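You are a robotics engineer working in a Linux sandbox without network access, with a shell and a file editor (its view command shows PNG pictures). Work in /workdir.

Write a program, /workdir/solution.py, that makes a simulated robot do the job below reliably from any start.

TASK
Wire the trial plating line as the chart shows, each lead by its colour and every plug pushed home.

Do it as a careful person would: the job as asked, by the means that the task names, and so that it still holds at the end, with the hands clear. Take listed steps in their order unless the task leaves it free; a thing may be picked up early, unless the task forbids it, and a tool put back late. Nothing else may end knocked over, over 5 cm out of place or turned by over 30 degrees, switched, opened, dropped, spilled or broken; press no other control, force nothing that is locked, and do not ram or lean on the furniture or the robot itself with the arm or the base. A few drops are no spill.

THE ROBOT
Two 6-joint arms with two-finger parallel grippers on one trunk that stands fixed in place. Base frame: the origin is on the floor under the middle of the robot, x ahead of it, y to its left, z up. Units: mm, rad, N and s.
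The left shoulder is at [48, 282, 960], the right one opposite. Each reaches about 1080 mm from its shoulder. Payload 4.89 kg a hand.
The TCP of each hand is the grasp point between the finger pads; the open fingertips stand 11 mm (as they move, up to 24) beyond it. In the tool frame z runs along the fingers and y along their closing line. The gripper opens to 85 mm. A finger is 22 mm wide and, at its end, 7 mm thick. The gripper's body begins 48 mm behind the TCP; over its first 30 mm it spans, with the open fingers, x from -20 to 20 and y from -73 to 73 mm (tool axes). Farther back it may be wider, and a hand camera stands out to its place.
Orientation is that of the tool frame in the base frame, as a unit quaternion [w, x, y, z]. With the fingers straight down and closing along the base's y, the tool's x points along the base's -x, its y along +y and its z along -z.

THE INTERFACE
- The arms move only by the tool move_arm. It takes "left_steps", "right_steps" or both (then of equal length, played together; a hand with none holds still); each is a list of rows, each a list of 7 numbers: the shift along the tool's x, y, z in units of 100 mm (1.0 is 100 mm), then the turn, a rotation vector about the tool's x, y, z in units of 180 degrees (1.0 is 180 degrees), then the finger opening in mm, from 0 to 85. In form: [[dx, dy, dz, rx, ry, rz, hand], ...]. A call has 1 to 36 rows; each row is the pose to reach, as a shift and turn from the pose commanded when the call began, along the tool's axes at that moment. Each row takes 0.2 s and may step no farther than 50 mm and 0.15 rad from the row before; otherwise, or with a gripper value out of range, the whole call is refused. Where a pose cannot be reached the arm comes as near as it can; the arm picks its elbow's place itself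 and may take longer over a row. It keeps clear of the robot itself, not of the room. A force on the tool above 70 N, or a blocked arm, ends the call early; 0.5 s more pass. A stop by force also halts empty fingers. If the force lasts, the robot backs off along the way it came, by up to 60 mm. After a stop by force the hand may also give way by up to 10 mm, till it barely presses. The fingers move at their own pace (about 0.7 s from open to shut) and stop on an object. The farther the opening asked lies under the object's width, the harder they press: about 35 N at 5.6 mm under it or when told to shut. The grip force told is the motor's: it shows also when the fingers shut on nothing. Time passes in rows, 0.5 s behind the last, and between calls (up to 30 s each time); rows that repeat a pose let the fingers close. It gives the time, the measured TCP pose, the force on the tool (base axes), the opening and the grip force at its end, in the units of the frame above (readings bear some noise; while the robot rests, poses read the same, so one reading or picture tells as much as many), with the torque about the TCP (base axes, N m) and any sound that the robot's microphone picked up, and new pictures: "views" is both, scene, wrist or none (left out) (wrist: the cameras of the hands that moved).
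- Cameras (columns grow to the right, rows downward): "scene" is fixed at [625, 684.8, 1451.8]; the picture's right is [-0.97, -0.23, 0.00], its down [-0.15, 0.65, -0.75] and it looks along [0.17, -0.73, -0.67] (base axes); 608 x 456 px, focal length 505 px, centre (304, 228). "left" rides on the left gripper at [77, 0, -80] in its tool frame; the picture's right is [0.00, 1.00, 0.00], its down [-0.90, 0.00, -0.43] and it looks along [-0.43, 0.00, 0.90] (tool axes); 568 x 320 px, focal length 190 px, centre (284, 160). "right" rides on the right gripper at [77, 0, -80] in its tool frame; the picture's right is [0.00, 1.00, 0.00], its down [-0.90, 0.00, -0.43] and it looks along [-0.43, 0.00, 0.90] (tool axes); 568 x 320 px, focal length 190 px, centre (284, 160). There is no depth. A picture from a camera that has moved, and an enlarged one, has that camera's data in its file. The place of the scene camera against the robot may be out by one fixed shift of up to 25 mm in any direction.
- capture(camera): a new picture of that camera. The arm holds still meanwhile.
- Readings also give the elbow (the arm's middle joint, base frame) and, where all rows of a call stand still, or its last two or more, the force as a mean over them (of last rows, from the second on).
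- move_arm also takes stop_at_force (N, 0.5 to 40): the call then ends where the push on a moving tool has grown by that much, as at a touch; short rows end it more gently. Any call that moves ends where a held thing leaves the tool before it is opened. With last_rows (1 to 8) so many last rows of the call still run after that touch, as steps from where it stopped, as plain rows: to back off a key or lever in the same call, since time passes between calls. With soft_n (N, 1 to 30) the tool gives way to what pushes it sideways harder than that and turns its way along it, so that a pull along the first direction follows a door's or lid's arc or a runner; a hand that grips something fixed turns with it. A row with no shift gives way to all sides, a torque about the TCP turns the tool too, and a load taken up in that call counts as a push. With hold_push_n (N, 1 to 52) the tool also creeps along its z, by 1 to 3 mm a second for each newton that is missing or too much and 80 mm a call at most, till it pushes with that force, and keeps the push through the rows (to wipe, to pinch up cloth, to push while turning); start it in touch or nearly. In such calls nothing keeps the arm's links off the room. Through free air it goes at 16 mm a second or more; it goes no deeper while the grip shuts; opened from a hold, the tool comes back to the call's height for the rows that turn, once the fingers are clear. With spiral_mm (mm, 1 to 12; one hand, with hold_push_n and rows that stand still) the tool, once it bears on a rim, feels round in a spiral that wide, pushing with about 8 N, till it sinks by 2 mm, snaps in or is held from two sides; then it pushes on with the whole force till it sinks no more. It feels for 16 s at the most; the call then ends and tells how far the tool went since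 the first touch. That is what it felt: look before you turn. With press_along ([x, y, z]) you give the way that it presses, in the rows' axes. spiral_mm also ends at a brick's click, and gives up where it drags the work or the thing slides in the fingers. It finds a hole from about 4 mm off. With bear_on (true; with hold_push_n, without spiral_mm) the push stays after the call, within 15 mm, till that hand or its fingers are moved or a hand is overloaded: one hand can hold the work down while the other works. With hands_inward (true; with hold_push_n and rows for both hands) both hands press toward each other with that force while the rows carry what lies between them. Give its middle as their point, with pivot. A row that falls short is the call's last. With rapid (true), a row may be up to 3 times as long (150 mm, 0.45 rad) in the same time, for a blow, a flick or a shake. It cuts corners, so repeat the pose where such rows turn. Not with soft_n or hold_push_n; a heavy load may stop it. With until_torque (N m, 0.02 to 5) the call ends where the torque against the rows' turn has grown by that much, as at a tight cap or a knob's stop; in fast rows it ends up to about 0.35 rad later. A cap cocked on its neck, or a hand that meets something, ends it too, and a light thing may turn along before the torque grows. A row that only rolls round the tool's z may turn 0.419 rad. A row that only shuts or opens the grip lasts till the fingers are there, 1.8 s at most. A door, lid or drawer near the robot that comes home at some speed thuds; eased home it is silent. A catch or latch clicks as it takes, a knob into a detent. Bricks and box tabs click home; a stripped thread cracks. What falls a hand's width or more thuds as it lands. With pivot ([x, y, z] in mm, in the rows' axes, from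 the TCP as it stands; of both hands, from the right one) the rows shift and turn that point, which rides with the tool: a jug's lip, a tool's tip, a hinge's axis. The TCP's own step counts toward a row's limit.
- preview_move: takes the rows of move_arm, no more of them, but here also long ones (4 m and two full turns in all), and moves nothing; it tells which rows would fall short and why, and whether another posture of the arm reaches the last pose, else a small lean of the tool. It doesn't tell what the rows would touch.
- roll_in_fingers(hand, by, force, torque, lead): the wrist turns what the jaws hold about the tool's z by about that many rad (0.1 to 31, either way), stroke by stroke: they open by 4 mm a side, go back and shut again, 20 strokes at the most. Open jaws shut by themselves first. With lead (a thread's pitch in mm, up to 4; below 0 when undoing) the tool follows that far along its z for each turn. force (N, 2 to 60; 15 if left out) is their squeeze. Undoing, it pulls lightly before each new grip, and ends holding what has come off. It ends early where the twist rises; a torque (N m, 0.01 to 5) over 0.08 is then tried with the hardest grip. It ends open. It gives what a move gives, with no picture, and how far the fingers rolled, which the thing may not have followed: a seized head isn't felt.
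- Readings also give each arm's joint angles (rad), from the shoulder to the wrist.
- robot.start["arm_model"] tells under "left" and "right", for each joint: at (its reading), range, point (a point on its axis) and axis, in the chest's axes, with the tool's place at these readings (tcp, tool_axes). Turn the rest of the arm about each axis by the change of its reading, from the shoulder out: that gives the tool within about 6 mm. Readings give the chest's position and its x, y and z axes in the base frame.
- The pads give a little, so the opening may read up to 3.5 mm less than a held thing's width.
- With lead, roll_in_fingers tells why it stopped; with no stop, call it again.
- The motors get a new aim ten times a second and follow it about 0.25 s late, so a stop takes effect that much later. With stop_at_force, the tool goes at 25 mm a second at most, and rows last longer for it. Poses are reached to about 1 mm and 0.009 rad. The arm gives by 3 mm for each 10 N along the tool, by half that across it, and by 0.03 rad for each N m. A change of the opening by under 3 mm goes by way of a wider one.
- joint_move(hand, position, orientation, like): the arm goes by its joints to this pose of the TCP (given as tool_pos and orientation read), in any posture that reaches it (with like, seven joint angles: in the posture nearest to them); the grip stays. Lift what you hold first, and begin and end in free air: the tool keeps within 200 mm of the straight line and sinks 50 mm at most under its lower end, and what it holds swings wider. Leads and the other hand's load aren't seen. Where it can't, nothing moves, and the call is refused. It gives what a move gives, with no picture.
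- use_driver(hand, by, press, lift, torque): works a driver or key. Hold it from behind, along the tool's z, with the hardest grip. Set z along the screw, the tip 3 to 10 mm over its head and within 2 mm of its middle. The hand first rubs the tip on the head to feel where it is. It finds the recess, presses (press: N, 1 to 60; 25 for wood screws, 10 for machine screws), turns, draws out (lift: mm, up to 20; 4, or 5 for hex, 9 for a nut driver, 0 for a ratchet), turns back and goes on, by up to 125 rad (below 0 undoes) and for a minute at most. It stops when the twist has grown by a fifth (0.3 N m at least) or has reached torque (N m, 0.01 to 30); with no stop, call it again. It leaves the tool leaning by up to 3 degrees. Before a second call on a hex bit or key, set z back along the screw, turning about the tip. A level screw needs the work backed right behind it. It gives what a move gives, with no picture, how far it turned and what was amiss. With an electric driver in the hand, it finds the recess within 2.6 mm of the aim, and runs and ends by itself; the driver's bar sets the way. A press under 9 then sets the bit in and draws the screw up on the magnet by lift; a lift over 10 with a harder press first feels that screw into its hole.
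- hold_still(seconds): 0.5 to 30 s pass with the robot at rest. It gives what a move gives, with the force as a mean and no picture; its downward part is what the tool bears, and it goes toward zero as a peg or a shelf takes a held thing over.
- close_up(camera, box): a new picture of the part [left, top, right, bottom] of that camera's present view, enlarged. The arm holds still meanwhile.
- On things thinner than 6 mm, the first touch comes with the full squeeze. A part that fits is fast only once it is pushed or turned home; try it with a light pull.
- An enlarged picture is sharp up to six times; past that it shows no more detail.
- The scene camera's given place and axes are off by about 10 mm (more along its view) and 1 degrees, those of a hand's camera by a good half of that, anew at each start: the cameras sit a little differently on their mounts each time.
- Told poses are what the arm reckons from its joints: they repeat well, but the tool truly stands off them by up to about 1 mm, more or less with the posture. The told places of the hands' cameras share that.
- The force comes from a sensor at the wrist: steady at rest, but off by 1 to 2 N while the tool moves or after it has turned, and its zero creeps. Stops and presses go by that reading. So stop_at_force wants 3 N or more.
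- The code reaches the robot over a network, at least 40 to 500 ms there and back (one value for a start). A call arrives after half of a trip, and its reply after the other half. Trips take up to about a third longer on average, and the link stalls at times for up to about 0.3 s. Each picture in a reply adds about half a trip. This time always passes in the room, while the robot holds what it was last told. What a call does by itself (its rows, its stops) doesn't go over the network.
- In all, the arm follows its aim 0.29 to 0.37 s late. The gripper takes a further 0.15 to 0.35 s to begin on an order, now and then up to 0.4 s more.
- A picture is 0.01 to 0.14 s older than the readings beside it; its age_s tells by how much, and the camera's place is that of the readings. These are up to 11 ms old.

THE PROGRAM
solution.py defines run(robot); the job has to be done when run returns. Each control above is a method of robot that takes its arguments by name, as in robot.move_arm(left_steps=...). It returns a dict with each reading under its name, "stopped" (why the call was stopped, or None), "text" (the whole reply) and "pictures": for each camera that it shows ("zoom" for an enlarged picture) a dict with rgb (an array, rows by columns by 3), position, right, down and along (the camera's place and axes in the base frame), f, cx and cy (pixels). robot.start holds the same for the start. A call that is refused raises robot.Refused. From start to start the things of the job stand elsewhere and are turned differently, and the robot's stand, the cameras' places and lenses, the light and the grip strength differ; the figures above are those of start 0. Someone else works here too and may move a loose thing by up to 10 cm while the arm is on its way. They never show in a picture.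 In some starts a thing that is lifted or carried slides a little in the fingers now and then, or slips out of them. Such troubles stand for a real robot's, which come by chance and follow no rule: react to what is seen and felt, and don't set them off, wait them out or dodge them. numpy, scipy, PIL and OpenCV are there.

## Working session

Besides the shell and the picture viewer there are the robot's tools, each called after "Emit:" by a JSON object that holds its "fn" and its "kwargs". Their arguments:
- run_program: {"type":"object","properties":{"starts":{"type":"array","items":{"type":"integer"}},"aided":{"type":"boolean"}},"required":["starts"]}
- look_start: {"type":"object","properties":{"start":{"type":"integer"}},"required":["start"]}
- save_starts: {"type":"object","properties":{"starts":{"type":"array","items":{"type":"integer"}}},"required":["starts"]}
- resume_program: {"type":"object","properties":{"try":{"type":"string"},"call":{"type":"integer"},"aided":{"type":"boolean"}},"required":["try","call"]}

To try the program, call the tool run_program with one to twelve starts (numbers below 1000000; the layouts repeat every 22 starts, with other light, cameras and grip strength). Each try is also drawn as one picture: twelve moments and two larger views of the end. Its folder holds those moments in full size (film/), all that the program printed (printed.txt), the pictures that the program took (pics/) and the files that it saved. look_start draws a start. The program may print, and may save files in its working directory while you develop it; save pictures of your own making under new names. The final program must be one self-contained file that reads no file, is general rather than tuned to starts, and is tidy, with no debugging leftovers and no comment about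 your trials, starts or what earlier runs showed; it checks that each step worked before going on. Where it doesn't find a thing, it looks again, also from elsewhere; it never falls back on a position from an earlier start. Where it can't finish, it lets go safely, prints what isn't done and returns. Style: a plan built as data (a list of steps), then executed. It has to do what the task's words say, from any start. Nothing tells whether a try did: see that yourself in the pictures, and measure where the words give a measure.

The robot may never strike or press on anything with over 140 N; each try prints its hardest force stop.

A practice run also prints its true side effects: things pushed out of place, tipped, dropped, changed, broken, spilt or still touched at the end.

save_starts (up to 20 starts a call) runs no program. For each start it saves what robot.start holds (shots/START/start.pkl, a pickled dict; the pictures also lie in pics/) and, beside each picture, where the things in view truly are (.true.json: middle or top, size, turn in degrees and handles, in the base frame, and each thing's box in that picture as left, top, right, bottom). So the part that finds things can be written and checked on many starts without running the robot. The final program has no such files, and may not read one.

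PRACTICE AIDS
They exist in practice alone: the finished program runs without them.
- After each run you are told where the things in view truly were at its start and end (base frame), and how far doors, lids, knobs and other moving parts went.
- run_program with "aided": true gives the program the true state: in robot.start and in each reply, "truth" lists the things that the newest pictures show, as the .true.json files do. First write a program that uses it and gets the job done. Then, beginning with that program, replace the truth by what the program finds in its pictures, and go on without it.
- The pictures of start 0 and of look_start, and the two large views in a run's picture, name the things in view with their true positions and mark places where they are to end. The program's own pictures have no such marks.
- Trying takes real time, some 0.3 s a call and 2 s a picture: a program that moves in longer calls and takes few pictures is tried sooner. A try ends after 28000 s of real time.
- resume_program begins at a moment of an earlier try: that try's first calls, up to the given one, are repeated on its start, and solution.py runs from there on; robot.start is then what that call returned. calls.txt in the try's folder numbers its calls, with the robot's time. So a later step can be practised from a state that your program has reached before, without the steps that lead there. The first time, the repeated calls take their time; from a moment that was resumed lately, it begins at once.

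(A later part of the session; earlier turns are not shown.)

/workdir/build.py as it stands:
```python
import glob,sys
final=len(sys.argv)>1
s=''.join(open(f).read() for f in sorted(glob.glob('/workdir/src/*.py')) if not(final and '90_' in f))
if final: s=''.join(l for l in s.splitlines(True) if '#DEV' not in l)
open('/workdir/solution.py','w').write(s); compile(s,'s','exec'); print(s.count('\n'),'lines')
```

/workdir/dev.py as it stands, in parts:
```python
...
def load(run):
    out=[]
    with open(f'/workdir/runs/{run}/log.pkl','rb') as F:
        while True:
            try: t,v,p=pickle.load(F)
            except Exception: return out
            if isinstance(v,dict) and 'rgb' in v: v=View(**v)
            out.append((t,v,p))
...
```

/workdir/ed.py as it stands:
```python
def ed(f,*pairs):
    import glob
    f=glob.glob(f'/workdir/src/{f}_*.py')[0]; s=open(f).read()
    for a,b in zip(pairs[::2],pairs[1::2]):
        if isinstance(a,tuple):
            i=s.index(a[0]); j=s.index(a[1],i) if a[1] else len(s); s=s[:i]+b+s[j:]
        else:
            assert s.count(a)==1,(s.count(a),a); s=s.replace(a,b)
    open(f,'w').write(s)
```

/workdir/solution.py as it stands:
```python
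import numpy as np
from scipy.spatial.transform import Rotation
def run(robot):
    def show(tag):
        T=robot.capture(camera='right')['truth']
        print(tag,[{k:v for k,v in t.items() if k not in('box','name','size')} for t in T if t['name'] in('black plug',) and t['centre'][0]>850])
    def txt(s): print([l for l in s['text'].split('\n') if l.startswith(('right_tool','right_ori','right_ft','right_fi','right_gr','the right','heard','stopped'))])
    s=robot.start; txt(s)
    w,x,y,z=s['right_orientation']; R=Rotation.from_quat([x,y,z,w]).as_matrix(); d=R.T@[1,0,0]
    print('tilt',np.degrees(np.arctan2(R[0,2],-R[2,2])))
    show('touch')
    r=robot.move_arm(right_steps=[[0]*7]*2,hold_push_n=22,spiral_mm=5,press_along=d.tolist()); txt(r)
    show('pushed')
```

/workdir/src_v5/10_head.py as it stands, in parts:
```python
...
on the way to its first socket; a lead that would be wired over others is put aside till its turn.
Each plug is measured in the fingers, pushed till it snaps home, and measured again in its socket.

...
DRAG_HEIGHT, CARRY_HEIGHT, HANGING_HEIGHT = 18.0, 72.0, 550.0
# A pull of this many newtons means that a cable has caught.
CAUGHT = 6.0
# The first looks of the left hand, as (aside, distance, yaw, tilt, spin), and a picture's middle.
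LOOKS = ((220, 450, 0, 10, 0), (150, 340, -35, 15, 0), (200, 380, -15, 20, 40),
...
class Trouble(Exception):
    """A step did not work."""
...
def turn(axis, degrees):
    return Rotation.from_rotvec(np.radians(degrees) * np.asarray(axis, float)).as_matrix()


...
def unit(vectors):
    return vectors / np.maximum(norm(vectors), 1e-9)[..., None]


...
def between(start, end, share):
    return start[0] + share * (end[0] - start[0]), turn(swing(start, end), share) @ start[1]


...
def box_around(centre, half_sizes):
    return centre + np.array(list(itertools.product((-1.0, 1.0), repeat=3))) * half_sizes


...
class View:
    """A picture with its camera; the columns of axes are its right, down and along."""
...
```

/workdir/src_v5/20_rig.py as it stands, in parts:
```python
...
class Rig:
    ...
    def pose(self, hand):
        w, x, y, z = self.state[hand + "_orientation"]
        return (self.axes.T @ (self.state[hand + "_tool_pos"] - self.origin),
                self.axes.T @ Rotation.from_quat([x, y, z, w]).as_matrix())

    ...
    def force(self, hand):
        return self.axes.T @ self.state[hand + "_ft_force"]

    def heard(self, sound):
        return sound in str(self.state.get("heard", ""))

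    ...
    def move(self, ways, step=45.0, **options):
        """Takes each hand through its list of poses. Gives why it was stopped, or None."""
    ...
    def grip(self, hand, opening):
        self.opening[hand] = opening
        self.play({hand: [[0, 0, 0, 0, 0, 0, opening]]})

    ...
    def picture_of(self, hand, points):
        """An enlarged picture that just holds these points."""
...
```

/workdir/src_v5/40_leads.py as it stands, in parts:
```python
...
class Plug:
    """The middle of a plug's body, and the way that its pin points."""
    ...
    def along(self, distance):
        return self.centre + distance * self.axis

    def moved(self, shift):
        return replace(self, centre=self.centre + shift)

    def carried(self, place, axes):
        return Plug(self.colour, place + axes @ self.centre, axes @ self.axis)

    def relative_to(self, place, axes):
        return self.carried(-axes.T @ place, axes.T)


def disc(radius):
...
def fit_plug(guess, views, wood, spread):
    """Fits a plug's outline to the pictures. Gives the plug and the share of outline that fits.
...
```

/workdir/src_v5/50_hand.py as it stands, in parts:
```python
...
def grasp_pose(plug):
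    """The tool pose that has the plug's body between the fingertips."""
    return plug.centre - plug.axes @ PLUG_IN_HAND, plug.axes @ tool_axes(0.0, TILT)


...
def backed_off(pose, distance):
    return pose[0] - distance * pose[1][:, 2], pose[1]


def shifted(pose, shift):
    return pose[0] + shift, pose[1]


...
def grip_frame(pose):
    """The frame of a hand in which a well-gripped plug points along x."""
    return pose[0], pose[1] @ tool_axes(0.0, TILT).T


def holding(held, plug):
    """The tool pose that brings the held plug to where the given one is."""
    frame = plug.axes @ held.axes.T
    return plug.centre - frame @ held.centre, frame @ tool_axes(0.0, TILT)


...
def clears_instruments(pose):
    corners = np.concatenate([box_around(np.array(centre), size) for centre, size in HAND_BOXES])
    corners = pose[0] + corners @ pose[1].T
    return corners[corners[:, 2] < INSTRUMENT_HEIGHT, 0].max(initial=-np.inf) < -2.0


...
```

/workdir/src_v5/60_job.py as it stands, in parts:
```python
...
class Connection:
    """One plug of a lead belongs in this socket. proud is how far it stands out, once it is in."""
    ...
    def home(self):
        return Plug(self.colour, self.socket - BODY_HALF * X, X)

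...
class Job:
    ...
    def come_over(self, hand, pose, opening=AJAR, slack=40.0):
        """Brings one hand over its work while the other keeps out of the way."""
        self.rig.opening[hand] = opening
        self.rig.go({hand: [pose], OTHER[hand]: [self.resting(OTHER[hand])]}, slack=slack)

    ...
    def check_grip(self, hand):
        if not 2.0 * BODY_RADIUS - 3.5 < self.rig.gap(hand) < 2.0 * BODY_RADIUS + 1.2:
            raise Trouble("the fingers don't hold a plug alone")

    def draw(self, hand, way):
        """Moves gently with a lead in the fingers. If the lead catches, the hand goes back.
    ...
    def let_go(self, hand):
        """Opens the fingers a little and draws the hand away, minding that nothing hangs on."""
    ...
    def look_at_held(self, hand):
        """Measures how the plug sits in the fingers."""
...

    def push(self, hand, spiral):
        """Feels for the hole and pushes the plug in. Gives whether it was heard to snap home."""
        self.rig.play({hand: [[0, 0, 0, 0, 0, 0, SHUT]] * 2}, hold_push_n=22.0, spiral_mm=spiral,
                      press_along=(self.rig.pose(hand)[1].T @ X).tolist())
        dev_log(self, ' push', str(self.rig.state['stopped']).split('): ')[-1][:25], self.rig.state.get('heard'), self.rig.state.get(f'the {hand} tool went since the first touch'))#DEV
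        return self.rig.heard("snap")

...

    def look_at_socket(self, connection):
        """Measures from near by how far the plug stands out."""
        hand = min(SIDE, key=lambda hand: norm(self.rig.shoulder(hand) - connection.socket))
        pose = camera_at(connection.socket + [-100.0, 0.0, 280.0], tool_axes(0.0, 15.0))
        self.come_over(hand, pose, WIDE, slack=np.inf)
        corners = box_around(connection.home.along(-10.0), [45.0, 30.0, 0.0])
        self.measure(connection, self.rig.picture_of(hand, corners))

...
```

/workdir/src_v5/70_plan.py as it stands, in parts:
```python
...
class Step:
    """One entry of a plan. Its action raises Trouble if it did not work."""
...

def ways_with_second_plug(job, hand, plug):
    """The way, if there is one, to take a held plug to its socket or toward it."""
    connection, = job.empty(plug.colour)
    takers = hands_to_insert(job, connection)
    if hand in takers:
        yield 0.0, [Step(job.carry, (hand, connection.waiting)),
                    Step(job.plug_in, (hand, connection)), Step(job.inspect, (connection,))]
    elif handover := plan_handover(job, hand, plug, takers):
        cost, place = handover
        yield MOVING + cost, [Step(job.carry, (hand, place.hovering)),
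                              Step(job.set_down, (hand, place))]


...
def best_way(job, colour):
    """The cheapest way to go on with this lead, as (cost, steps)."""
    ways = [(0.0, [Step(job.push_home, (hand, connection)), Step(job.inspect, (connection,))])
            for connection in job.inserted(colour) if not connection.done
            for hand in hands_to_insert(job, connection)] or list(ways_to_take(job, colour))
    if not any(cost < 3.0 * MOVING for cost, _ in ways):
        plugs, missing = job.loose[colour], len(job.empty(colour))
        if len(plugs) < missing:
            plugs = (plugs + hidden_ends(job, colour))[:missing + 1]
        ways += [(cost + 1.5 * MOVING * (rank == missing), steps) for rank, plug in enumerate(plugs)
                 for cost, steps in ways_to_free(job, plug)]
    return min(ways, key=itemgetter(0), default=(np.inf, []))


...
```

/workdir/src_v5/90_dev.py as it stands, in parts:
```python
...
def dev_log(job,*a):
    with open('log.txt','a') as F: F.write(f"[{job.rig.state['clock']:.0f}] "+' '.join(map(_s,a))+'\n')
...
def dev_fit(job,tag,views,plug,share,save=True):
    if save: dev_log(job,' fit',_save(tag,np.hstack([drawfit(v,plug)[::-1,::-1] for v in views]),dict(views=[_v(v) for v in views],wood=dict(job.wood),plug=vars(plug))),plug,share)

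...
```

```bash
cd /workdir && python3 - <<'E'
from ed import ed
ed(60,
('    def look_at_held(self, hand):','    def set_down'),
'''    def look_at_held(self, hand, place):
        """Measures how the plug sits in the fingers, dipping it so that its background changes."""
        views, corners = [], box_around(self.held.centre, [42.0, 10.0, 10.0])
        for dip in (0.0, 12.0, 24.0):
            self.draw(hand, [holding(self.held, replace(place, axis=turn(Y, dip) @ X))])
            origin, axes = grip_frame(self.rig.pose(hand))
            view = self.rig.picture_of(hand, origin + corners @ axes.T)
            views.append(replace(view, place=(view.place - origin) @ axes, axes=axes.T @ view.axes))
        held, share = fit_plug(self.held, views, self.wood, np.array([3.5, 1.0, 0.6, 12.0, 1.5]))
        dev_fit(self, 'held', views, held, share); dev_log(self, ' held', held.centre - PLUG_IN_HAND, held.pitch, held.yaw, self.rig.gap(hand))#DEV
        if share < 0.25:
            raise Trouble("the plug isn't seen in the fingers")
        self.held = Plug(held.colour, held.centre * [1, 0, 1], unit(held.axis * [1, 0, 1]))

''',
('    def press_on(self, hand):','    def push_home'),
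'''    def ease_off(self, hand):
        self.rig.move({hand: [shifted(self.rig.pose(hand), 0.15 * self.rig.force(hand))]})

    def press_on(self, hand):
        """Presses a plug that is well in its hole over the last bit. Gives whether it snapped."""
        self.rig.move({hand: [shifted(self.rig.pose(hand), 13.0 * X)]}, 1.3, stop_at_force=30.0)
        dev_log(self, ' press_on', bool(self.rig.state['stopped']), self.rig.state.get('heard'), self.rig.force(hand))#DEV
        snapped = self.rig.heard("snap")
        self.ease_off(hand)
        return snapped

    def holds_fast(self, hand):
        """Whether the held plug stays in its socket against a light pull."""
        self.ease_off(hand)
        start = self.rig.pose(hand)
        if fast := self.rig.move({hand: [shifted(start, -10.0 * X)]}, 1.0, stop_at_force=CAUGHT):
            dev_log(self, ' fast', self.rig.force(hand), self.rig.pose(hand)[0] - start[0])#DEV
            self.rig.move({hand: [start]})
        dev_log(self, ' holds_fast', bool(fast))#DEV
        return bool(fast)

    def plug_in(self, hand, connection):
        """Brings the held plug to its socket, feels for the hole and pushes the plug in."""
        rig = self.rig
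        for spiral in (5.0, 8.0):
            self.look_at_held(hand, connection.waiting)
            if not -22.0 < self.held.pitch < 9.0:
                raise Trouble("the plug sits askew in the fingers")
            touching = holding(self.held, connection.home.moved((BODY_HALF - PIN_TIP) * X))
            before, above = shifted(touching, -7.0 * X), shifted(touching, [-20.0, 0.0, 20.0])
            self.draw(hand, [above, before])
            rig.move({hand: [shifted(touching, 10.0 * X)]}, step=3.0, stop_at_force=4.0)
            dev_log(self, ' touch x', rig.pose(hand)[0] - touching[0])#DEV
            self.check_grip(hand)
            snapped = self.push(hand, spiral)
            dev_log(self, ' depth', rig.pose(hand)[0] - touching[0])#DEV
            nearly_in = 7.0 < rig.pose(hand)[0][0] - touching[0][0] < 19.0
            if snapped or (nearly_in and self.press_on(hand)) or self.holds_fast(hand):
                connection.proud = np.inf
                self.let_go(hand)
                return
            self.draw(hand, [before, above, holding(self.held, connection.waiting)])
        raise Trouble("the pin doesn't find the hole")

''')
E
python3 build.py && python3 - <<'E'
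import numpy as np, solution as S
from solution import *
# clearance of the dipped hand, and of the way from there to the socket
c=Connection(1,'red',np.array([0,0,45.]))
for p in (-22,0,9):
    held=Plug('red',PLUG_IN_HAND,turn(Y,-p)@X)
    t=holding(held,c.home.moved(-16*X)); above=shifted(t,[-20,0,20])
    d=holding(held,replace(c.waiting,axis=turn(Y,24)@X))
    print(p,[clears_instruments(between(d,above,s)) for s in np.linspace(0,1,6)], (d[0]-242*d[1][:,2]).round(), (t[0]-242*t[1][:,2]).round())
E
```

```text
1747 lines
-22 [np.True_, np.True_, np.True_, np.True_, np.True_, np.True_] [-228.    0.  323.] [-209.    0.  240.]
0 [np.True_, np.True_, np.True_, np.True_, np.True_, np.True_] [-128.    0.  336.] [-123.    0.  293.]
9 [np.True_, np.True_, np.True_, np.True_, np.True_, np.True_] [-87.   0. 330.] [-83.   0. 304.]
```

```bash
cd /workdir && python3 build.py final && cat >> solution.py <<'E'

def run(robot):
    job=Job(robot); rig=job.rig
    hand='left' if rig.gap('left')<20 else 'right'
    rig.opening[hand]=SHUT
    play=rig.play
    def p(rows,**o):
        s=play(rows,**o); print(rig.pose(hand)[0],rig.force(hand),bool(s),rig.state.get('heard')); return s
    rig.play=p
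    fast=job.holds_fast(hand); print('fast',fast)
    if fast:
        rig.origin=np.array([908.,0,740]); job.let_go(hand)
E
```

```text
1657 lines
```

Emit:
{"fn": "resume_program", "kwargs": {"try": "021_start460", "call": 181, "aided": true}}

```text
start 460: the program crashed; ended at 488 s after 0 calls; force stops 0; side effects: red lead a is still touched; picture: runs/026_start460/film.png
truly, at the start (base frame, mm): red lead middle [596.0, -271.0, 738.0]; red plug middle [705.0, -186.0, 746.0], turned -78.0 degrees; red plug middle [731.0, -302.0, 747.0], turned -78.0 degrees; yellow lead middle [704.0, 12.0, 743.0]; yellow plug middle [826.0, 78.0, 746.0], turned -87.0 degrees; yellow plug middle [832.0, -42.0, 746.0], turned -87.0 degrees; blue lead middle [702.0, -340.0, 743.0]; blue plug middle [841.0, -350.0, 746.0], turned -120.0 degrees; blue plug middle [781.0, -455.0, 746.0], turned -120.0 degrees; green lead middle [674.0, 258.0, 743.0]; green plug middle [807.0, 299.0, 746.0], turned -98.0 degrees; green plug middle [790.0, 181.0, 746.0], turned -98.0 degrees; black lead middle [699.0, 42.0, 744.0]; black plug middle [801.0, 135.0, 746.0], turned -73.0 degrees; black plug middle [839.0, 20.0, 746.0], turned -75.0 degrees
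truly, at the end (base frame, mm): red lead middle [724.0, 136.0, 756.0]; red plug middle [892.0, 227.0, 785.0], turned -90.0 degrees; red plug middle [720.0, -60.0, 747.0], turned -159.0 degrees; yellow lead middle [772.0, 210.0, 762.0]; yellow plug middle [893.0, 283.0, 785.0], turned -90.0 degrees; yellow plug middle [893.0, 133.0, 785.0], turned -90.0 degrees; blue lead middle [702.0, -340.0, 743.0]; blue plug middle [841.0, -350.0, 746.0], turned -120.0 degrees; blue plug middle [781.0, -455.0, 746.0], turned -120.0 degrees; green lead middle [669.0, 365.0, 744.0]; green plug middle [675.0, 190.0, 747.0], turned 17.0 degrees; green plug middle [809.0, 350.0, 747.0], turned 46.0 degrees; black lead middle [709.0, -569.0, 743.0]; black plug middle [642.0, -445.0, 746.0], turned -1.0 degrees; black plug middle [840.0, -462.0, 747.0], turned -39.0 degrees
Traceback (most recent call last):
  File "solution.py", line 1660, in run
    job=Job(robot); rig=job.rig
  File "solution.py", line 855, in __init__
    self.rig = Rig(robot)
               ~~~^^^^^^^
  File "solution.py", line 183, in __init__
    self.lens = {hand: robot.start["pictures"][hand] for hand in SIDE}
                       ~~~~~~~~~~~~~~~~~~~~~~~^^^^^^
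KeyError: 'left'
```

Emit:
{"fn": "resume_program", "kwargs": {"try": "024_start176009", "call": 214, "aided": true}}

```text
start 176009: the program crashed; ended at 515 s after 0 calls; force stops 0; side effects: black lead b is still touched; picture: runs/027_start176009/film.png
truly, at the start (base frame, mm): red lead middle [656.0, -252.0, 744.0]; red plug middle [766.0, -160.0, 746.0], turned -76.0 degrees; red plug middle [786.0, -274.0, 746.0], turned -70.0 degrees; yellow lead middle [732.0, 106.0, 744.0]; yellow plug middle [869.0, 123.0, 746.0], turned -108.0 degrees; yellow plug middle [833.0, 9.0, 746.0], turned -108.0 degrees; blue lead middle [683.0, -375.0, 744.0]; blue plug middle [822.0, -354.0, 746.0], turned -103.0 degrees; blue plug middle [786.0, -464.0, 746.0], turned -106.0 degrees; green lead middle [752.0, 370.0, 743.0]; green plug middle [891.0, 376.0, 746.0], turned -113.0 degrees; green plug middle [844.0, 266.0, 746.0], turned -113.0 degrees; black lead middle [687.0, 211.0, 743.0]; black plug middle [829.0, 201.0, 746.0], turned -119.0 degrees; black plug middle [764.0, 99.0, 746.0], turned -119.0 degrees
truly, at the end (base frame, mm): red lead middle [718.0, 476.0, 744.0]; red plug middle [803.0, 392.0, 747.0], turned -132.0 degrees; red plug middle [838.0, 473.0, 747.0], turned -80.0 degrees; yellow lead middle [766.0, 155.0, 743.0]; yellow plug middle [885.0, 132.0, 747.0], turned -138.0 degrees; yellow plug middle [829.0, 10.0, 747.0], turned -138.0 degrees; blue lead middle [630.0, -345.0, 743.0]; blue plug middle [651.0, -122.0, 747.0], turned -4.0 degrees; blue plug middle [705.0, -554.0, 747.0], turned -151.0 degrees; green lead middle [770.0, -314.0, 762.0]; green plug middle [893.0, -258.0, 785.0], turned -90.0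 degrees; green plug middle [893.0, -357.0, 785.0], turned -90.0 degrees; black lead middle [767.0, -308.0, 785.0]; black plug middle [721.0, -101.0, 747.0], turned 5.0 degrees; black plug middle [894.0, -423.0, 786.0], turned -84.0 degrees
Traceback (most recent call last):
  File "solution.py", line 1660, in run
    job=Job(robot); rig=job.rig
  File "solution.py", line 855, in __init__
    self.rig = Rig(robot)
               ~~~^^^^^^^
  File "solution.py", line 183, in __init__
    self.lens = {hand: robot.start["pictures"][hand] for hand in SIDE}
                       ~~~~~~~~~~~~~~~~~~~~~~~^^^^^^
KeyError: 'left'
```

```bash
cd /workdir && sed -i 's/^    job=Job(robot); rig=job.rig/    robot.start["pictures"]={"left":0,"right":0}; job=Job(robot); rig=job.rig; print([(t["centre"],t.get("tilt")) for t in robot.capture(camera="right")["truth"] if t["name"]=="black plug"])/' solution.py
```

```text
(no output)
```

Emit:
{"fn": "resume_program", "kwargs": {"try": "021_start460", "call": 181, "aided": true}}

```text
start 460: the program ran to its end; ended at 498 s after 6 calls; force stops 0; side effects: none; picture: runs/028_start460/film.png
truly, at the start (base frame, mm): red lead middle [596.0, -271.0, 738.0]; red plug middle [705.0, -186.0, 746.0], turned -78.0 degrees; red plug middle [731.0, -302.0, 747.0], turned -78.0 degrees; yellow lead middle [704.0, 12.0, 743.0]; yellow plug middle [826.0, 78.0, 746.0], turned -87.0 degrees; yellow plug middle [832.0, -42.0, 746.0], turned -87.0 degrees; blue lead middle [702.0, -340.0, 743.0]; blue plug middle [841.0, -350.0, 746.0], turned -120.0 degrees; blue plug middle [781.0, -455.0, 746.0], turned -120.0 degrees; green lead middle [674.0, 258.0, 743.0]; green plug middle [807.0, 299.0, 746.0], turned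 -98.0 degrees; green plug middle [790.0, 181.0, 746.0], turned -98.0 degrees; black lead middle [699.0, 42.0, 744.0]; black plug middle [801.0, 135.0, 746.0], turned -73.0 degrees; black plug middle [839.0, 20.0, 746.0], turned -75.0 degrees
truly, at the end (base frame, mm): red lead middle [724.0, 136.0, 756.0]; red plug middle [891.0, 227.0, 785.0], turned -90.0 degrees; red plug middle [720.0, -60.0, 747.0], turned -159.0 degrees; yellow lead middle [772.0, 210.0, 762.0]; yellow plug middle [893.0, 283.0, 785.0], turned -90.0 degrees; yellow plug middle [893.0, 133.0, 785.0], turned -90.0 degrees; blue lead middle [702.0, -340.0, 743.0]; blue plug middle [841.0, -350.0, 746.0], turned -120.0 degrees; blue plug middle [781.0, -455.0, 746.0], turned -120.0 degrees; green lead middle [669.0, 365.0, 744.0]; green plug middle [675.0, 190.0, 747.0], turned 17.0 degrees; green plug middle [809.0, 350.0, 747.0], turned 46.0 degrees; black lead middle [709.0, -569.0, 743.0]; black plug middle [642.0, -445.0, 746.0], turned -1.0 degrees; black plug middle [840.0, -462.0, 747.0], turned -39.0 degrees
[([642.0, -445.0, 746.0], 90), ([840.0, -462.0, 747.0], 90)]
[889.8 226.7 807.1] [-5.9  1.3  3.9] False None
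[889.4 226.7 807.2] [-0.8  0.1  0.9] True None
[889.4 226.7 807.2] [-1.1  0.2 -0.3] False None
fast True
[-18.1 226.8  66.5] [-0.8 -0.1 -0.4] False None
[-22.3 226.8 134.9] [ 0.2 -0.6 -0.6] False None
```

Emit:
{"fn": "resume_program", "kwargs": {"try": "024_start176009", "call": 214, "aided": true}}

```text
start 176009: the program ran to its end; ended at 519 s after 3 calls; force stops 0; side effects: black lead b is still touched; picture: runs/029_start176009/film.png
truly, at the start (base frame, mm): red lead middle [656.0, -252.0, 744.0]; red plug middle [766.0, -160.0, 746.0], turned -76.0 degrees; red plug middle [786.0, -274.0, 746.0], turned -70.0 degrees; yellow lead middle [732.0, 106.0, 744.0]; yellow plug middle [869.0, 123.0, 746.0], turned -108.0 degrees; yellow plug middle [833.0, 9.0, 746.0], turned -108.0 degrees; blue lead middle [683.0, -375.0, 744.0]; blue plug middle [822.0, -354.0, 746.0], turned -103.0 degrees; blue plug middle [786.0, -464.0, 746.0], turned -106.0 degrees; green lead middle [752.0, 370.0, 743.0]; green plug middle [891.0, 376.0, 746.0], turned -113.0 degrees; green plug middle [844.0, 266.0, 746.0], turned -113.0 degrees; black lead middle [687.0, 211.0, 743.0]; black plug middle [829.0, 201.0, 746.0], turned -119.0 degrees; black plug middle [764.0, 99.0, 746.0], turned -119.0 degrees
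truly, at the end (base frame, mm): red lead middle [718.0, 476.0, 744.0]; red plug middle [803.0, 392.0, 747.0], turned -132.0 degrees; red plug middle [838.0, 473.0, 747.0], turned -80.0 degrees; yellow lead middle [766.0, 155.0, 743.0]; yellow plug middle [885.0, 132.0, 747.0], turned -138.0 degrees; yellow plug middle [829.0, 10.0, 747.0], turned -138.0 degrees; blue lead middle [630.0, -345.0, 743.0]; blue plug middle [651.0, -122.0, 747.0], turned -4.0 degrees; blue plug middle [705.0, -554.0, 747.0], turned -151.0 degrees; green lead middle [770.0, -314.0, 762.0]; green plug middle [893.0, -258.0, 785.0], turned -90.0 degrees; green plug middle [893.0, -357.0, 785.0], turned -90.0 degrees; black lead middle [761.0, -309.0, 784.0]; black plug middle [721.0, -101.0, 747.0], turned 5.0 degrees; black plug middle [884.0, -424.0, 786.0], turned -84.0 degrees
[([721.0, -101.0, 747.0], 90), ([894.0, -423.0, 786.0], 20)]
[ 891.8 -423.8  813.6] [-1.6 -1.2  1.6] False None
[ 882.  -424.5  813.1] [ 0.5 -0.2 -0.3] False None
fast False
```

```bash
cd /workdir && python3 build.py final && cat >> solution.py <<'E'

def run(robot):
    robot.start["pictures"]={"left":0,"right":0}
    job=Job(robot); rig=job.rig
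    hand='left'
    rig.opening[hand]=SHUT
    def show(tag):
        t=[t["centre"][0] for t in robot.capture(camera="left")["truth"] if t["name"]=="red plug" and t['centre'][0]>800]
        print(tag,rig.pose(hand)[0][0],rig.force(hand)[0],rig.state.get('heard'),t)
    rig.move({hand:[shifted(rig.pose(hand),4*X)]},0.8); show('pressed')
    rig.grip(hand,AJAR); show('opened')
    rig.move({hand:[shifted(rig.pose(hand),-3*X)]}); 
    rig.state=robot.hold_still(seconds=10); show('waited')
    rig.grip(hand,SHUT); show('shut')
    d=rig.pose(hand)[1].T@X
    for k in range(10):
        rig.play({hand:[[*(-0.01*d),0,0,0,0]]*2}); show('pull')
    for k in range(7):
        rig.play({hand:[[*(0.02*d),0,0,0,0]]*2}); show('push')
    rig.grip(hand,AJAR); show('opened')
E
```

```text
1657 lines
```

Emit:
{"fn": "resume_program", "kwargs": {"try": "021_start460", "call": 181, "aided": true}}

```text
start 460: the program ran to its end; ended at 550 s after 45 calls; force stops 0; side effects: none; picture: runs/030_start460/film.png
truly, at the start (base frame, mm): red lead middle [596.0, -271.0, 738.0]; red plug middle [705.0, -186.0, 746.0], turned -78.0 degrees; red plug middle [731.0, -302.0, 747.0], turned -78.0 degrees; yellow lead middle [704.0, 12.0, 743.0]; yellow plug middle [826.0, 78.0, 746.0], turned -87.0 degrees; yellow plug middle [832.0, -42.0, 746.0], turned -87.0 degrees; blue lead middle [702.0, -340.0, 743.0]; blue plug middle [841.0, -350.0, 746.0], turned -120.0 degrees; blue plug middle [781.0, -455.0, 746.0], turned -120.0 degrees; green lead middle [674.0, 258.0, 743.0]; green plug middle [807.0, 299.0, 746.0], turned -98.0 degrees; green plug middle [790.0, 181.0, 746.0], turned -98.0 degrees; black lead middle [699.0, 42.0, 744.0]; black plug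 middle [801.0, 135.0, 746.0], turned -73.0 degrees; black plug middle [839.0, 20.0, 746.0], turned -75.0 degrees
truly, at the end (base frame, mm): red lead middle [725.0, 136.0, 756.0]; red plug middle [893.0, 227.0, 785.0], turned -90.0 degrees; red plug middle [720.0, -60.0, 747.0], turned -160.0 degrees; yellow lead middle [772.0, 210.0, 762.0]; yellow plug middle [893.0, 283.0, 785.0], turned -90.0 degrees; yellow plug middle [893.0, 133.0, 785.0], turned -90.0 degrees; blue lead middle [702.0, -340.0, 743.0]; blue plug middle [841.0, -350.0, 746.0], turned -120.0 degrees; blue plug middle [781.0, -455.0, 746.0], turned -120.0 degrees; green lead middle [669.0, 365.0, 744.0]; green plug middle [675.0, 190.0, 747.0], turned 17.0 degrees; green plug middle [809.0, 350.0, 747.0], turned 46.0 degrees; black lead middle [709.0, -569.0, 743.0]; black plug middle [642.0, -445.0, 746.0], turned -1.0 degrees; black plug middle [840.0, -462.0, 747.0], turned -39.0 degrees
pressed 890.5 -22.0 None [893.0]
opened 890.9 -0.4 None [893.0]
waited 890.2 -3.7 None [893.0]
shut 890.0 -11.3 None [893.0]
pull 890.1 3.6 None [893.0]
pull 889.7 2.4 None [892.0]
pull 889.6 4.3 None [892.0]
pull 889.6 8.3 None [892.0]
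pull 887.6 8.6 None [890.0]
pull 886.6 8.4 None [889.0]
pull 886.6 8.8 None [889.0]
pull 883.9 3.0 None [887.0]
pull 882.5 3.3 None [885.0]
pull 881.8 3.2 None [884.0]
push 882.0 -1.6 None [884.0]
push 883.8 -3.3 None [886.0]
push 885.1 -6.3 None [887.0]
push 885.9 -8.5 None [888.0]
push 888.3 -7.6 None [891.0]
push 890.1 -11.4 None [893.0]
push 890.7 -15.6 None [893.0]
opened 891.1 -1.7 None [893.0]
```

```bash
cd /workdir && python3 - <<'E'
from ed import ed
ed(60,
('    def push(self, hand, spiral):','    def look_at_socket'),
'''    def at_depth(self, hand, connection, depth):
        """The hand's pose, shifted in or out till a well-gripped plug would be so far past home."""
        pose = self.rig.pose(hand)
        return shifted(pose, (grasp_pose(connection.home)[0] + depth - pose[0]) * X)

    def push(self, hand, spiral):
        """Feels for the hole and pushes the plug in. Gives whether it was heard to snap in."""
        self.rig.play({hand: [[0, 0, 0, 0, 0, 0, SHUT]] * 2}, hold_push_n=22.0, spiral_mm=spiral,
                      press_along=(self.rig.pose(hand)[1].T @ X).tolist())
        dev_log(self, ' push', str(self.rig.state['stopped']).split('): ')[-1][:25], self.rig.state.get('heard'), self.rig.state.get(f'the {hand} tool went since the first touch'))#DEV
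        return self.rig.heard("snap")

    def press(self, hand, pose, force):
        """Moves slowly toward a pose. Gives whether it meets this force on the way."""
        _p = self.rig.pose(hand)[0][0]; _s = self.rig.move({hand: [pose]}, step=1.1, stop_at_force=force); dev_log(self, ' press', force, bool(_s), self.rig.state.get('heard'), self.rig.force(hand), _p, self.rig.pose(hand)[0][0]); return bool(_s)#DEV
        return bool(self.rig.move({hand: [pose]}, step=1.1, stop_at_force=force))

    def plug_in(self, hand, connection):
        """Brings the held plug to its socket and pushes it in, till it snaps or resists a pull."""
        rig = self.rig
        for spiral in (5.0, 8.0):
            self.look_at_held(hand, connection.waiting)
            if not -22.0 < self.held.pitch < 9.0:
                raise Trouble("the plug sits askew in the fingers")
            touching = holding(self.held, connection.home.moved((BODY_HALF - PIN_TIP) * X))
            before, above = shifted(touching, -7.0 * X), shifted(touching, [-20.0, 0.0, 20.0])
            self.draw(hand, [above, before])
            rig.move({hand: [shifted(touching, 10.0 * X)]}, step=3.0, stop_at_force=4.0)
            dev_log(self, ' touch x', rig.pose(hand)[0] - touching[0])#DEV
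            self.check_grip(hand)
            snapped = self.push(hand, spiral)
            dev_log(self, ' depth', rig.pose(hand)[0] - touching[0])#DEV
            if not snapped and 7.0 < rig.pose(hand)[0][0] - touching[0][0] < 19.0:
                self.press(hand, shifted(rig.pose(hand), 13.0 * X), 30.0)
                snapped = rig.heard("snap")
            rig.move({hand: [shifted(rig.pose(hand), GIVE * rig.force(hand))]})
            if snapped or self.press(hand, shifted(rig.pose(hand), -10.0 * X), CAUGHT):
                connection.proud, self.held = np.inf, None
                return
            self.draw(hand, [before, above, holding(self.held, connection.waiting)])
        raise Trouble("the pin doesn't find the hole")

    def shift_grip(self, hand, connection):
        """Takes the open fingers back along the plug, which may have slid in them as it went in."""
        self.rig.grip(hand, AJAR)
        self.rig.go({hand: [self.at_depth(hand, connection, -5.0)]}, step=6.0)

    def reach_for(self, hand, connection):
        """Brings the open fingers about a plug that stands out of its socket."""
        pose = grasp_pose(connection.home.moved(-(connection.proud + 4.0) * X))
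        self.come_over(hand, backed_off(pose, 150.0))
        self.rig.go({hand: [backed_off(pose, 40.0)]})
        if self.rig.move({hand: [pose]}, step=10.0, stop_at_force=CAUGHT):
            raise Trouble("something is in the fingers' way")

    def push_home(self, hand, connection):
        """Grips the plug in its socket, presses it against its stop and lets go."""
        self.rig.grip(hand, SHUT)
        self.check_grip(hand)
        self.press(hand, self.at_depth(hand, connection, 3.5), 20.0)
        self.let_go(hand)

''')
ed(10,'''# A pull of this many newtons means that a cable has caught.
CAUGHT = 6.0
''','''# A pull of this many newtons means that a lead is held fast. The arm gives so many mm a newton.
CAUGHT, GIVE = 6.0, 0.15
''',"Each plug is measured in the fingers, pushed till it snaps home, and measured again in its socket.",
"Each plug is measured in the fingers, pushed till it snaps in, pressed home with a fresh grip, and\nmeasured again in its socket.")
ed(70,'''def ways_with_second_plug(''','''def plugging(job, hand, connection):
    """The steps that put a held plug into its socket."""
    return [Step(job.plug_in, (hand, connection)), Step(job.shift_grip, (hand, connection)),
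            Step(job.push_home, (hand, connection)), Step(job.inspect, (connection,))]


def ways_with_second_plug(''',
'''        yield 0.0, [Step(job.carry, (hand, connection.waiting)),
                    Step(job.plug_in, (hand, connection)), Step(job.inspect, (connection,))]
''','''        yield 0.0, [Step(job.carry, (hand, connection.waiting)), *plugging(job, hand, connection)]
''',
'''                                         Step(job.plug_in, (hand, connection)),
                                         Step(job.inspect, (connection,))]))
''','''                                         *plugging(job, hand, connection)]))
''',
'''    ways = [(0.0, [Step(job.push_home, (hand, connection)), Step(job.inspect, (connection,))])
''','''    ways = [(0.0, [Step(job.reach_for, (hand, connection)), Step(job.push_home, (hand, connection)),
                   Step(job.inspect, (connection,))])
''')
ed(40,'''
    def relative_to(self, place, axes):
        return self.carried(-axes.T @ place, axes.T)
''','')
E
grep -n relative_to src/*.py; python3 build.py final && awk 'length>100' solution.py; python3 build.py && python3 -c "import solution"
```

```text
1661 lines
1749 lines
```

Emit:
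{"fn": "run_program", "kwargs": {"starts": [460,176009,333,347,335], "aided": false}}

```text
start 460: the program ran to its end; ended at 1332 s after 535 calls; force stops 0; side effects: none; picture: runs/031_start460/film.png
truly, at the start (base frame, mm): red lead middle [596.0, -271.0, 738.0]; red plug middle [705.0, -186.0, 746.0], turned -78.0 degrees; red plug middle [731.0, -302.0, 747.0], turned -78.0 degrees; yellow lead middle [704.0, 12.0, 743.0]; yellow plug middle [826.0, 78.0, 746.0], turned -87.0 degrees; yellow plug middle [832.0, -42.0, 746.0], turned -87.0 degrees; blue lead middle [702.0, -340.0, 743.0]; blue plug middle [841.0, -350.0, 746.0], turned -120.0 degrees; blue plug middle [781.0, -455.0, 746.0], turned -120.0 degrees; green lead middle [674.0, 258.0, 743.0]; green plug middle [807.0, 299.0, 746.0], turned -98.0 degrees; green plug middle [790.0, 181.0, 746.0], turned -98.0 degrees; black lead middle [699.0, 42.0, 744.0]; black plug middle [801.0, 135.0, 746.0], turned -73.0 degrees; black plug middle [839.0, 20.0, 746.0], turned -75.0 degrees
truly, at the end (base frame, mm): red lead middle [790.0, 89.0, 762.0]; red plug middle [893.0, 227.0, 785.0], turned -90.0 degrees; red plug middle [893.0, -55.0, 785.0], turned -90.0 degrees; yellow lead middle [772.0, 211.0, 761.0]; yellow plug middle [893.0, 283.0, 785.0], turned -90.0 degrees; yellow plug middle [893.0, 133.0, 785.0], turned -90.0 degrees; blue lead middle [798.0, -85.0, 760.0]; blue plug middle [893.0, 67.0, 785.0], turned -90.0 degrees; blue plug middle [893.0, -242.0, 785.0], turned -90.0 degrees; green lead middle [770.0, -359.0, 765.0]; green plug middle [893.0, -407.0, 785.0], turned 90.0 degrees; green plug middle [893.0, -308.0, 785.0], turned 90.0 degrees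; black lead middle [812.0, -301.0, 765.0]; black plug middle [893.0, -125.0, 785.0], turned -90.0 degrees; black plug middle [893.0, -473.0, 785.0], turned -91.0 degrees
truly, parts that move: top parts cabinet drawer slides from 0 (shut) to 365 (open) mm: 0 at the start, 0 to 0 on the way, 0 at the end
The chart, from left to right: yellow, red, yellow, blue, red, black, blue, green, green, black
All ten plugs are home.

start 176009: the program ran to its end; ended at 1115 s after 540 calls; force stops 0; side effects: none; picture: runs/031_start176009/film.png
truly, at the start (base frame, mm): red lead middle [656.0, -252.0, 744.0]; red plug middle [766.0, -160.0, 746.0], turned -76.0 degrees; red plug middle [786.0, -274.0, 746.0], turned -70.0 degrees; yellow lead middle [732.0, 106.0, 744.0]; yellow plug middle [869.0, 123.0, 746.0], turned -108.0 degrees; yellow plug middle [833.0, 9.0, 746.0], turned -108.0 degrees; blue lead middle [683.0, -375.0, 744.0]; blue plug middle [822.0, -354.0, 746.0], turned -103.0 degrees; blue plug middle [786.0, -464.0, 746.0], turned -106.0 degrees; green lead middle [752.0, 370.0, 743.0]; green plug middle [891.0, 376.0, 746.0], turned -113.0 degrees; green plug middle [844.0, 266.0, 746.0], turned -113.0 degrees; black lead middle [687.0, 211.0, 743.0]; black plug middle [829.0, 201.0, 746.0], turned -119.0 degrees; black plug middle [764.0, 99.0, 746.0], turned -119.0 degrees
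truly, at the end (base frame, mm): red lead middle [790.0, 136.0, 763.0]; red plug middle [893.0, -5.0, 785.0], turned 90.0 degrees; red plug middle [893.0, 277.0, 785.0], turned 90.0 degrees; yellow lead middle [772.0, 254.0, 773.0]; yellow plug middle [893.0, 183.0, 785.0], turned 90.0 degrees; yellow plug middle [893.0, 333.0, 785.0], turned -90.0 degrees; blue lead middle [797.0, -40.0, 767.0]; blue plug middle [893.0, -192.0, 785.0], turned 90.0 degrees; blue plug middle [893.0, 117.0, 785.0], turned 90.0 degrees; green lead middle [771.0, -313.0, 760.0]; green plug middle [893.0, -258.0, 785.0], turned -90.0 degrees; green plug middle [893.0, -357.0, 785.0], turned -90.0 degrees; black lead middle [810.0, -251.0, 772.0]; black plug middle [893.0, -75.0, 785.0], turned -90.0 degrees; black plug middle [893.0, -423.0, 785.0], turned -90.0 degrees
The chart, from left to right: yellow, red, yellow, blue, red, black, blue, green, green, black
All ten plugs are home.

start 333: the program ran to its end; ended at 1059 s after 530 calls; force stops 0; side effects: none; picture: runs/031_start333/film.png
truly, at the start (base frame, mm): red lead middle [755.0, -100.0, 743.0]; red plug middle [873.0, -26.0, 746.0], turned -83.0 degrees; red plug middle [886.0, -145.0, 746.0], turned -83.0 degrees; yellow lead middle [695.0, -21.0, 744.0]; yellow plug middle [828.0, 19.0, 746.0], turned -99.0 degrees; yellow plug middle [810.0, -99.0, 746.0], turned -99.0 degrees; blue lead middle [649.0, -203.0, 743.0]; blue plug middle [784.0, -236.0, 746.0], turned -129.0 degrees; blue plug middle [708.0, -329.0, 746.0], turned -129.0 degrees; green lead middle [700.0, 300.0, 743.0]; green plug middle [831.0, 345.0, 746.0], turned -97.0 degrees; green plug middle [817.0, 226.0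, 746.0], turned -97.0 degrees; black lead middle [717.0, 128.0, 743.0]; black plug middle [848.0, 176.0, 746.0], turned -95.0 degrees; black plug middle [837.0, 56.0, 746.0], turned -95.0 degrees
truly, at the end (base frame, mm): red lead middle [790.0, 139.0, 761.0]; red plug middle [893.0, 277.0, 785.0], turned -90.0 degrees; red plug middle [893.0, -5.0, 785.0], turned -90.0 degrees; yellow lead middle [772.0, 255.0, 771.0]; yellow plug middle [893.0, 183.0, 785.0], turned 90.0 degrees; yellow plug middle [893.0, 333.0, 785.0], turned -90.0 degrees; blue lead middle [798.0, -40.0, 761.0]; blue plug middle [893.0, 117.0, 785.0], turned -90.0 degrees; blue plug middle [893.0, -192.0, 785.0], turned -91.0 degrees; green lead middle [770.0, -302.0, 763.0]; green plug middle [893.0, -258.0, 785.0], turned -90.0 degrees; green plug middle [893.0, -357.0, 785.0], turned -90.0 degrees; black lead middle [812.0, -249.0, 772.0]; black plug middle [893.0, -423.0, 785.0], turned 90.0 degrees; black plug middle [893.0, -75.0, 785.0], turned -90.0 degrees
The chart, from left to right: yellow, red, yellow, blue, red, black, blue, green, green, black
All ten plugs are home.

start 347: the program ran to its end; ended at 1109 s after 549 calls; force stops 0; side effects: none; picture: runs/031_start347/film.png
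truly, at the start (base frame, mm): red lead middle [718.0, -173.0, 743.0]; red plug middle [853.0, -139.0, 746.0], turned -101.0 degrees; red plug middle [830.0, -257.0, 746.0], turned -101.0 degrees; yellow lead middle [632.0, 8.0, 742.0]; yellow plug middle [737.0, 100.0, 746.0], turned -74.0 degrees; yellow plug middle [769.0, -15.0, 746.0], turned -74.0 degrees; blue lead middle [635.0, -453.0, 742.0]; blue plug middle [710.0, -336.0, 746.0], turned -58.0 degrees; blue plug middle [773.0, -438.0, 746.0], turned -58.0 degrees; green lead middle [735.0, 321.0, 743.0]; green plug middle [856.0, 390.0, 746.0], turned -86.0 degrees; green plug middle [864.0, 270.0, 746.0], turned -86.0 degrees; black lead middle [724.0, 40.0, 745.0]; black plug middle [851.0, 98.0, 746.0], turned -94.0 degrees; black plug middle [842.0, -22.0, 746.0], turned -94.0 degrees
truly, at the end (base frame, mm): red lead middle [790.0, 135.0, 761.0]; red plug middle [893.0, 277.0, 785.0], turned -90.0 degrees; red plug middle [893.0, -5.0, 785.0], turned -90.0 degrees; yellow lead middle [772.0, 255.0, 772.0]; yellow plug middle [893.0, 183.0, 785.0], turned 90.0 degrees; yellow plug middle [893.0, 333.0, 785.0], turned -90.0 degrees; blue lead middle [798.0, -34.0, 768.0]; blue plug middle [893.0, -192.0, 785.0], turned -90.0 degrees; blue plug middle [893.0, 117.0, 785.0], turned 90.0 degrees; green lead middle [770.0, -303.0, 765.0]; green plug middle [893.0, -357.0, 785.0], turned 90.0 degrees; green plug middle [893.0, -258.0, 785.0], turned 90.0 degrees; black lead middle [814.0, -246.0, 768.0]; black plug middle [893.0, -423.0, 785.0], turned 90.0 degrees; black plug middle [893.0, -75.0, 785.0], turned 90.0 degrees
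truly, parts that move: top parts cabinet drawer slides from 0 (shut) to 365 (open) mm: 0 at the start, 0 to 0 on the way, 0 at the end
The chart, from left to right: yellow, red, yellow, blue, red, black, blue, green, green, black
All ten plugs are home.

start 335: the program ran to its end; ended at 1067 s after 504 calls; force stops 0; side effects: none; picture: runs/031_start335/film.png
truly, at the start (base frame, mm): red lead middle [649.0, -252.0, 743.0]; red plug middle [753.0, -160.0, 746.0], turned -74.0 degrees; red plug middle [786.0, -275.0, 746.0], turned -74.0 degrees; yellow lead middle [632.0, -56.0, 742.0]; yellow plug middle [749.0, 18.0, 746.0], turned -83.0 degrees; yellow plug middle [763.0, -101.0, 746.0], turned -83.0 degrees; blue lead middle [715.0, -503.0, 743.0]; blue plug middle [848.0, -460.0, 746.0], turned -98.0 degrees; blue plug middle [831.0, -579.0, 746.0], turned -98.0 degrees; green lead middle [710.0, 174.0, 743.0]; green plug middle [787.0, 290.0, 746.0], turned -59.0 degrees; green plug middle [848.0, 186.0, 746.0], turned -59.0 degrees; black lead middle [748.0, -57.0, 744.0]; black plug middle [877.0, 2.0, 746.0], turned -95.0 degrees; black plug middle [867.0, -118.0, 746.0], turned -95.0 degrees
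truly, at the end (base frame, mm): red lead middle [789.0, 39.0, 764.0]; red plug middle [893.0, 177.0, 785.0], turned -90.0 degrees; red plug middle [893.0, -105.0, 785.0], turned -91.0 degrees; yellow lead middle [772.0, 154.0, 761.0]; yellow plug middle [893.0, 233.0, 785.0], turned -90.0 degrees; yellow plug middle [893.0, 83.0, 785.0], turned -90.0 degrees; blue lead middle [797.0, -140.0, 769.0]; blue plug middle [893.0, -292.0, 785.0], turned 89.0 degrees; blue plug middle [893.0, 17.0, 785.0], turned -90.0 degrees; green lead middle [771.0, -400.0, 777.0]; green plug middle [893.0, -358.0, 785.0], turned 90.0 degrees; green plug middle [893.0, -457.0, 785.0], turned -90.0 degrees; black lead middle [812.0, -350.0, 774.0]; black plug middle [893.0, -523.0, 785.0], turned 90.0 degrees; black plug middle [893.0, -175.0, 785.0], turned -90.0 degrees
The chart, from left to right: yellow, red, yellow, blue, red, black, blue, green, green, black
All ten plugs are home.
```

```bash
cd /workdir && export OPENBLAS_NUM_THREADS=1 && python3 - <<'E'
import glob,re,collections,numpy as np,pickle,cv2
from solution import *
P=[];Q=[]
for f in sorted(glob.glob('runs/031_*/log.txt')):
    for l in open(f):
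        m=re.search(r' push .*\[(.*)\]',l)
        if m: P.append([*map(float,m[1].split(',')),'snap' in l])
        m=re.search(r' press (\S+) (\w+) (\w+) \[(.*)\] (\S+) (\S+)',l)
        if m: Q.append([float(m[1]),m[2]=='True',*map(float,m[4].split()),float(m[5]),float(m[6])])
        if 'guard' in l or 'REPLY' in l or 'hangs' in l: print(f[9:20],l[:110].strip())
P=np.array(P);Q=np.array(Q)
print('snaps',P[:,3].sum(),len(P),'dz',np.sort(P[:,2])[[0,1,2,25,-3,-2,-1]])
print(np.unique(Q[:,0],return_counts=True)); Q=Q[Q[:,0]==20]
for s in (0,1):
    q=Q[Q[:,1]==s]
    if len(q): print('stopped',s,len(q)); print(np.percentile(q[:,2:],[0,50,100],axis=0))
def recs(f):
    F=open(f,'rb')
    while 1:
        try: yield pickle.load(F)
        except EOFError: return
def one(d):
    V=[View(**{**v,'rgb':cv2.imdecode(v['rgb'],1)}) for v in d['views']]
    g=Plug(d['plug']['colour'],PLUG_IN_HAND,X); ref=Plug(**d['plug']).along(31)[2]
    out=[]
    for s in ([0],[1],[2],[1,2],[0,1,2]):
        p,sh=fit_plug(g,[V[i] for i in s],d['wood'],np.array([3.5,1,.6,12,1.5])); out.append(p.along(31)[2]-ref)
    return out+[sh]
D=[d for f in sorted(glob.glob('runs/031_*/log.pkl')) for n,d,_ in recs(f) if 'held' in n]
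import multiprocessing as mp
with mp.get_context('fork').Pool(4) as pool: R=np.array(pool.map(one,D))
E=R[:,:5]+P[:,2:3]
print('tip error by views 0,1,2,12,012: mean',E.mean(0),'sd',E.std(0).round(2).tolist(),'max',abs(E).max(0),'share',R[:,5].min())
E
```

```text
start176009 [155]  guard pose[-121.8 -194.7  368.3] [1.7 4.4 3.4] 12.90 stopped in row 16 (right hand): the force on the t
start176009 [231]  guard pose[ -93.3 -367.3  328.8] [2.  3.9 3.5] 12.90 stopped in row 14 (right hand): the force on the t
start176009 [310]  guard pose[-220.   110.5  289.9] [3.4 4.4 3.1] 12.90 stopped in row 15 (right hand): the force on the t
start176009 [483]  guard pose[-125.4  189.4  322.8] [3.4 4.3 3.1] 12.90 stopped in row 14 (right hand): the force on the t
start176009 [800]  guard pose[-199.2 -342.8  297. ] [2.5 4.3 3.2] 12.90 stopped in row 16 (right hand): the force on the t
start176009 [970]  guard pose[-153.5 -307.6  324.7] [2.1 4.  3.6] 12.90 stopped in row 17 (right hand): the force on the t
start333/lo [720]  REPLY ['left hand out of reach, approached as far as the arm can: row 2 (row 2: joint 3 at its end (1 i
start335/lo [921]  guard pose[-117.5  417.5  442.7] [-4.4 -1.7  2.5] 12.80 stopped in row 24 (right hand): the force on th
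start460/lo [386]  guard pose[-154.3  223.    93.6] [-1.6  0.4  5. ] 12.70 stopped in row 12 (left hand): the force on the
start460/lo [578]  guard pose[-154.    35.4   93.1] [-1.6  0.1  5. ] 12.70 stopped in row 11 (left hand): the force on the
start460/lo [714]  REPLY ['right hand out of reach, approached as far as the arm can: row 2 (row 2: joint 3 at its end (1
start460/lo [864]  guard pose[-100.5  418.2  420. ] [-1.7 -0.2  6.2] 12.70 stopped in row 22 (left hand): the force on the
snaps 50.0 50 dz [-0.5 -0.3 -0.3  0.3  1.4  1.5  1.5]
(array([20.]), array([50]))
stopped 0 2
[[-18.1   0.9   1.8 -28.4 -26.2]
 [-17.1   1.4   1.9 -28.4 -25.7]
 [-16.2   1.9   2.  -28.4 -25.2]]
stopped 1 48
[[ -4.4  -1.   -0.7 -30.1 -29.3]
 [ -1.1   0.1   0.1 -28.9 -28.5]
 [  1.    2.1   1.6 -28.2 -25.9]]
tip error by views 0,1,2,12,012: mean [0.8 0.3 0.3 0.4 0.4] sd [0.67, 0.49, 0.74, 0.48, 0.48] max [3.  1.3 3.5 1.3 1.6] share 0.43242093101636675
```

```bash
cd /workdir && for r in 333 460; do grep -B2 -A7 REPLY runs/031_start$r/log.txt | cut -c1-260; echo; done; grep -h REPLY runs/020_*/log.txt runs/018_*/log.txt | cut -c1-170 | head
```

```text
[707]  held [ 0.1  0.1 -0.6] -0.12 -0.41 13.00
[714]  touch x [ 5.7  0.4 -0.8]
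[720]  REPLY ['left hand out of reach, approached as far as the arm can: row 2 (row 2: joint 3 at its end (1 is at the shoulder); short by 0.0 mm and 0.0 rad)'] 13.0 85.3
[720]  push it sank and bears again,  snap [9.3, -0.6, 0.3]
[720]  depth [19.3 -0.3 -0.3]
[721] shift_grip left black6
[723] push_home left black6
[727]  press 20.00 True None [-3.   0.7  1. ] -29.61 -29.11
[732] inspect black6
[737]  fit d032_measure6 <black [-14.4 -35.2  45.4] yaw 0.2 pitch 0.2> 0.69

[699]  held [ 0.2 -0.3 -0.8] -0.08 -0.29 12.70
[708]  touch x [1.7 0.1 0.2]
[714]  REPLY ['right hand out of reach, approached as far as the arm can: row 2 (row 2: joint 3 at its end (1 is at the shoulder); short by 0.0 mm and 0.0 rad)'] 84.7 12.7
[714]  push it sank and bears again,  snap [21.9, -0.8, 1.3]
[714]  depth [23.8 -0.7  1.7]
[715] shift_grip right blue4
[718] push_home right blue4
[724]  press 20.00 True None [-3.6 -0.3  0. ] -29.60 -25.90
[729] inspect blue4
[734]  fit d027_measure4 <blue [-15.8 157.4  44.4] yaw -0.1 pitch 0.6> 0.75

[659]  REPLY ['left hand out of reach, approached as far as the arm can: row 2 (row 2: joint 3 at its end (1 is at the shoulder); short by 0.0 mm and 0.0 rad)'] 13.0 85.0
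[641]  REPLY ['left hand out of reach, approached as far as the arm can: row 2 (row 2: joint 3 at its end (1 is at the shoulder); short by 0.0 mm and 0.0 rad)'] 12.9 85.2
[287]  REPLY ['heard: thud, thud'] 12.8 85.2
[1029]  REPLY ['left hand out of reach, approached as far as the arm can: row 7 (row 7: joint 3 at its end (1 is at the shoulder); short by 11.0 mm and 0.0 rad)'] 85.2 85
```

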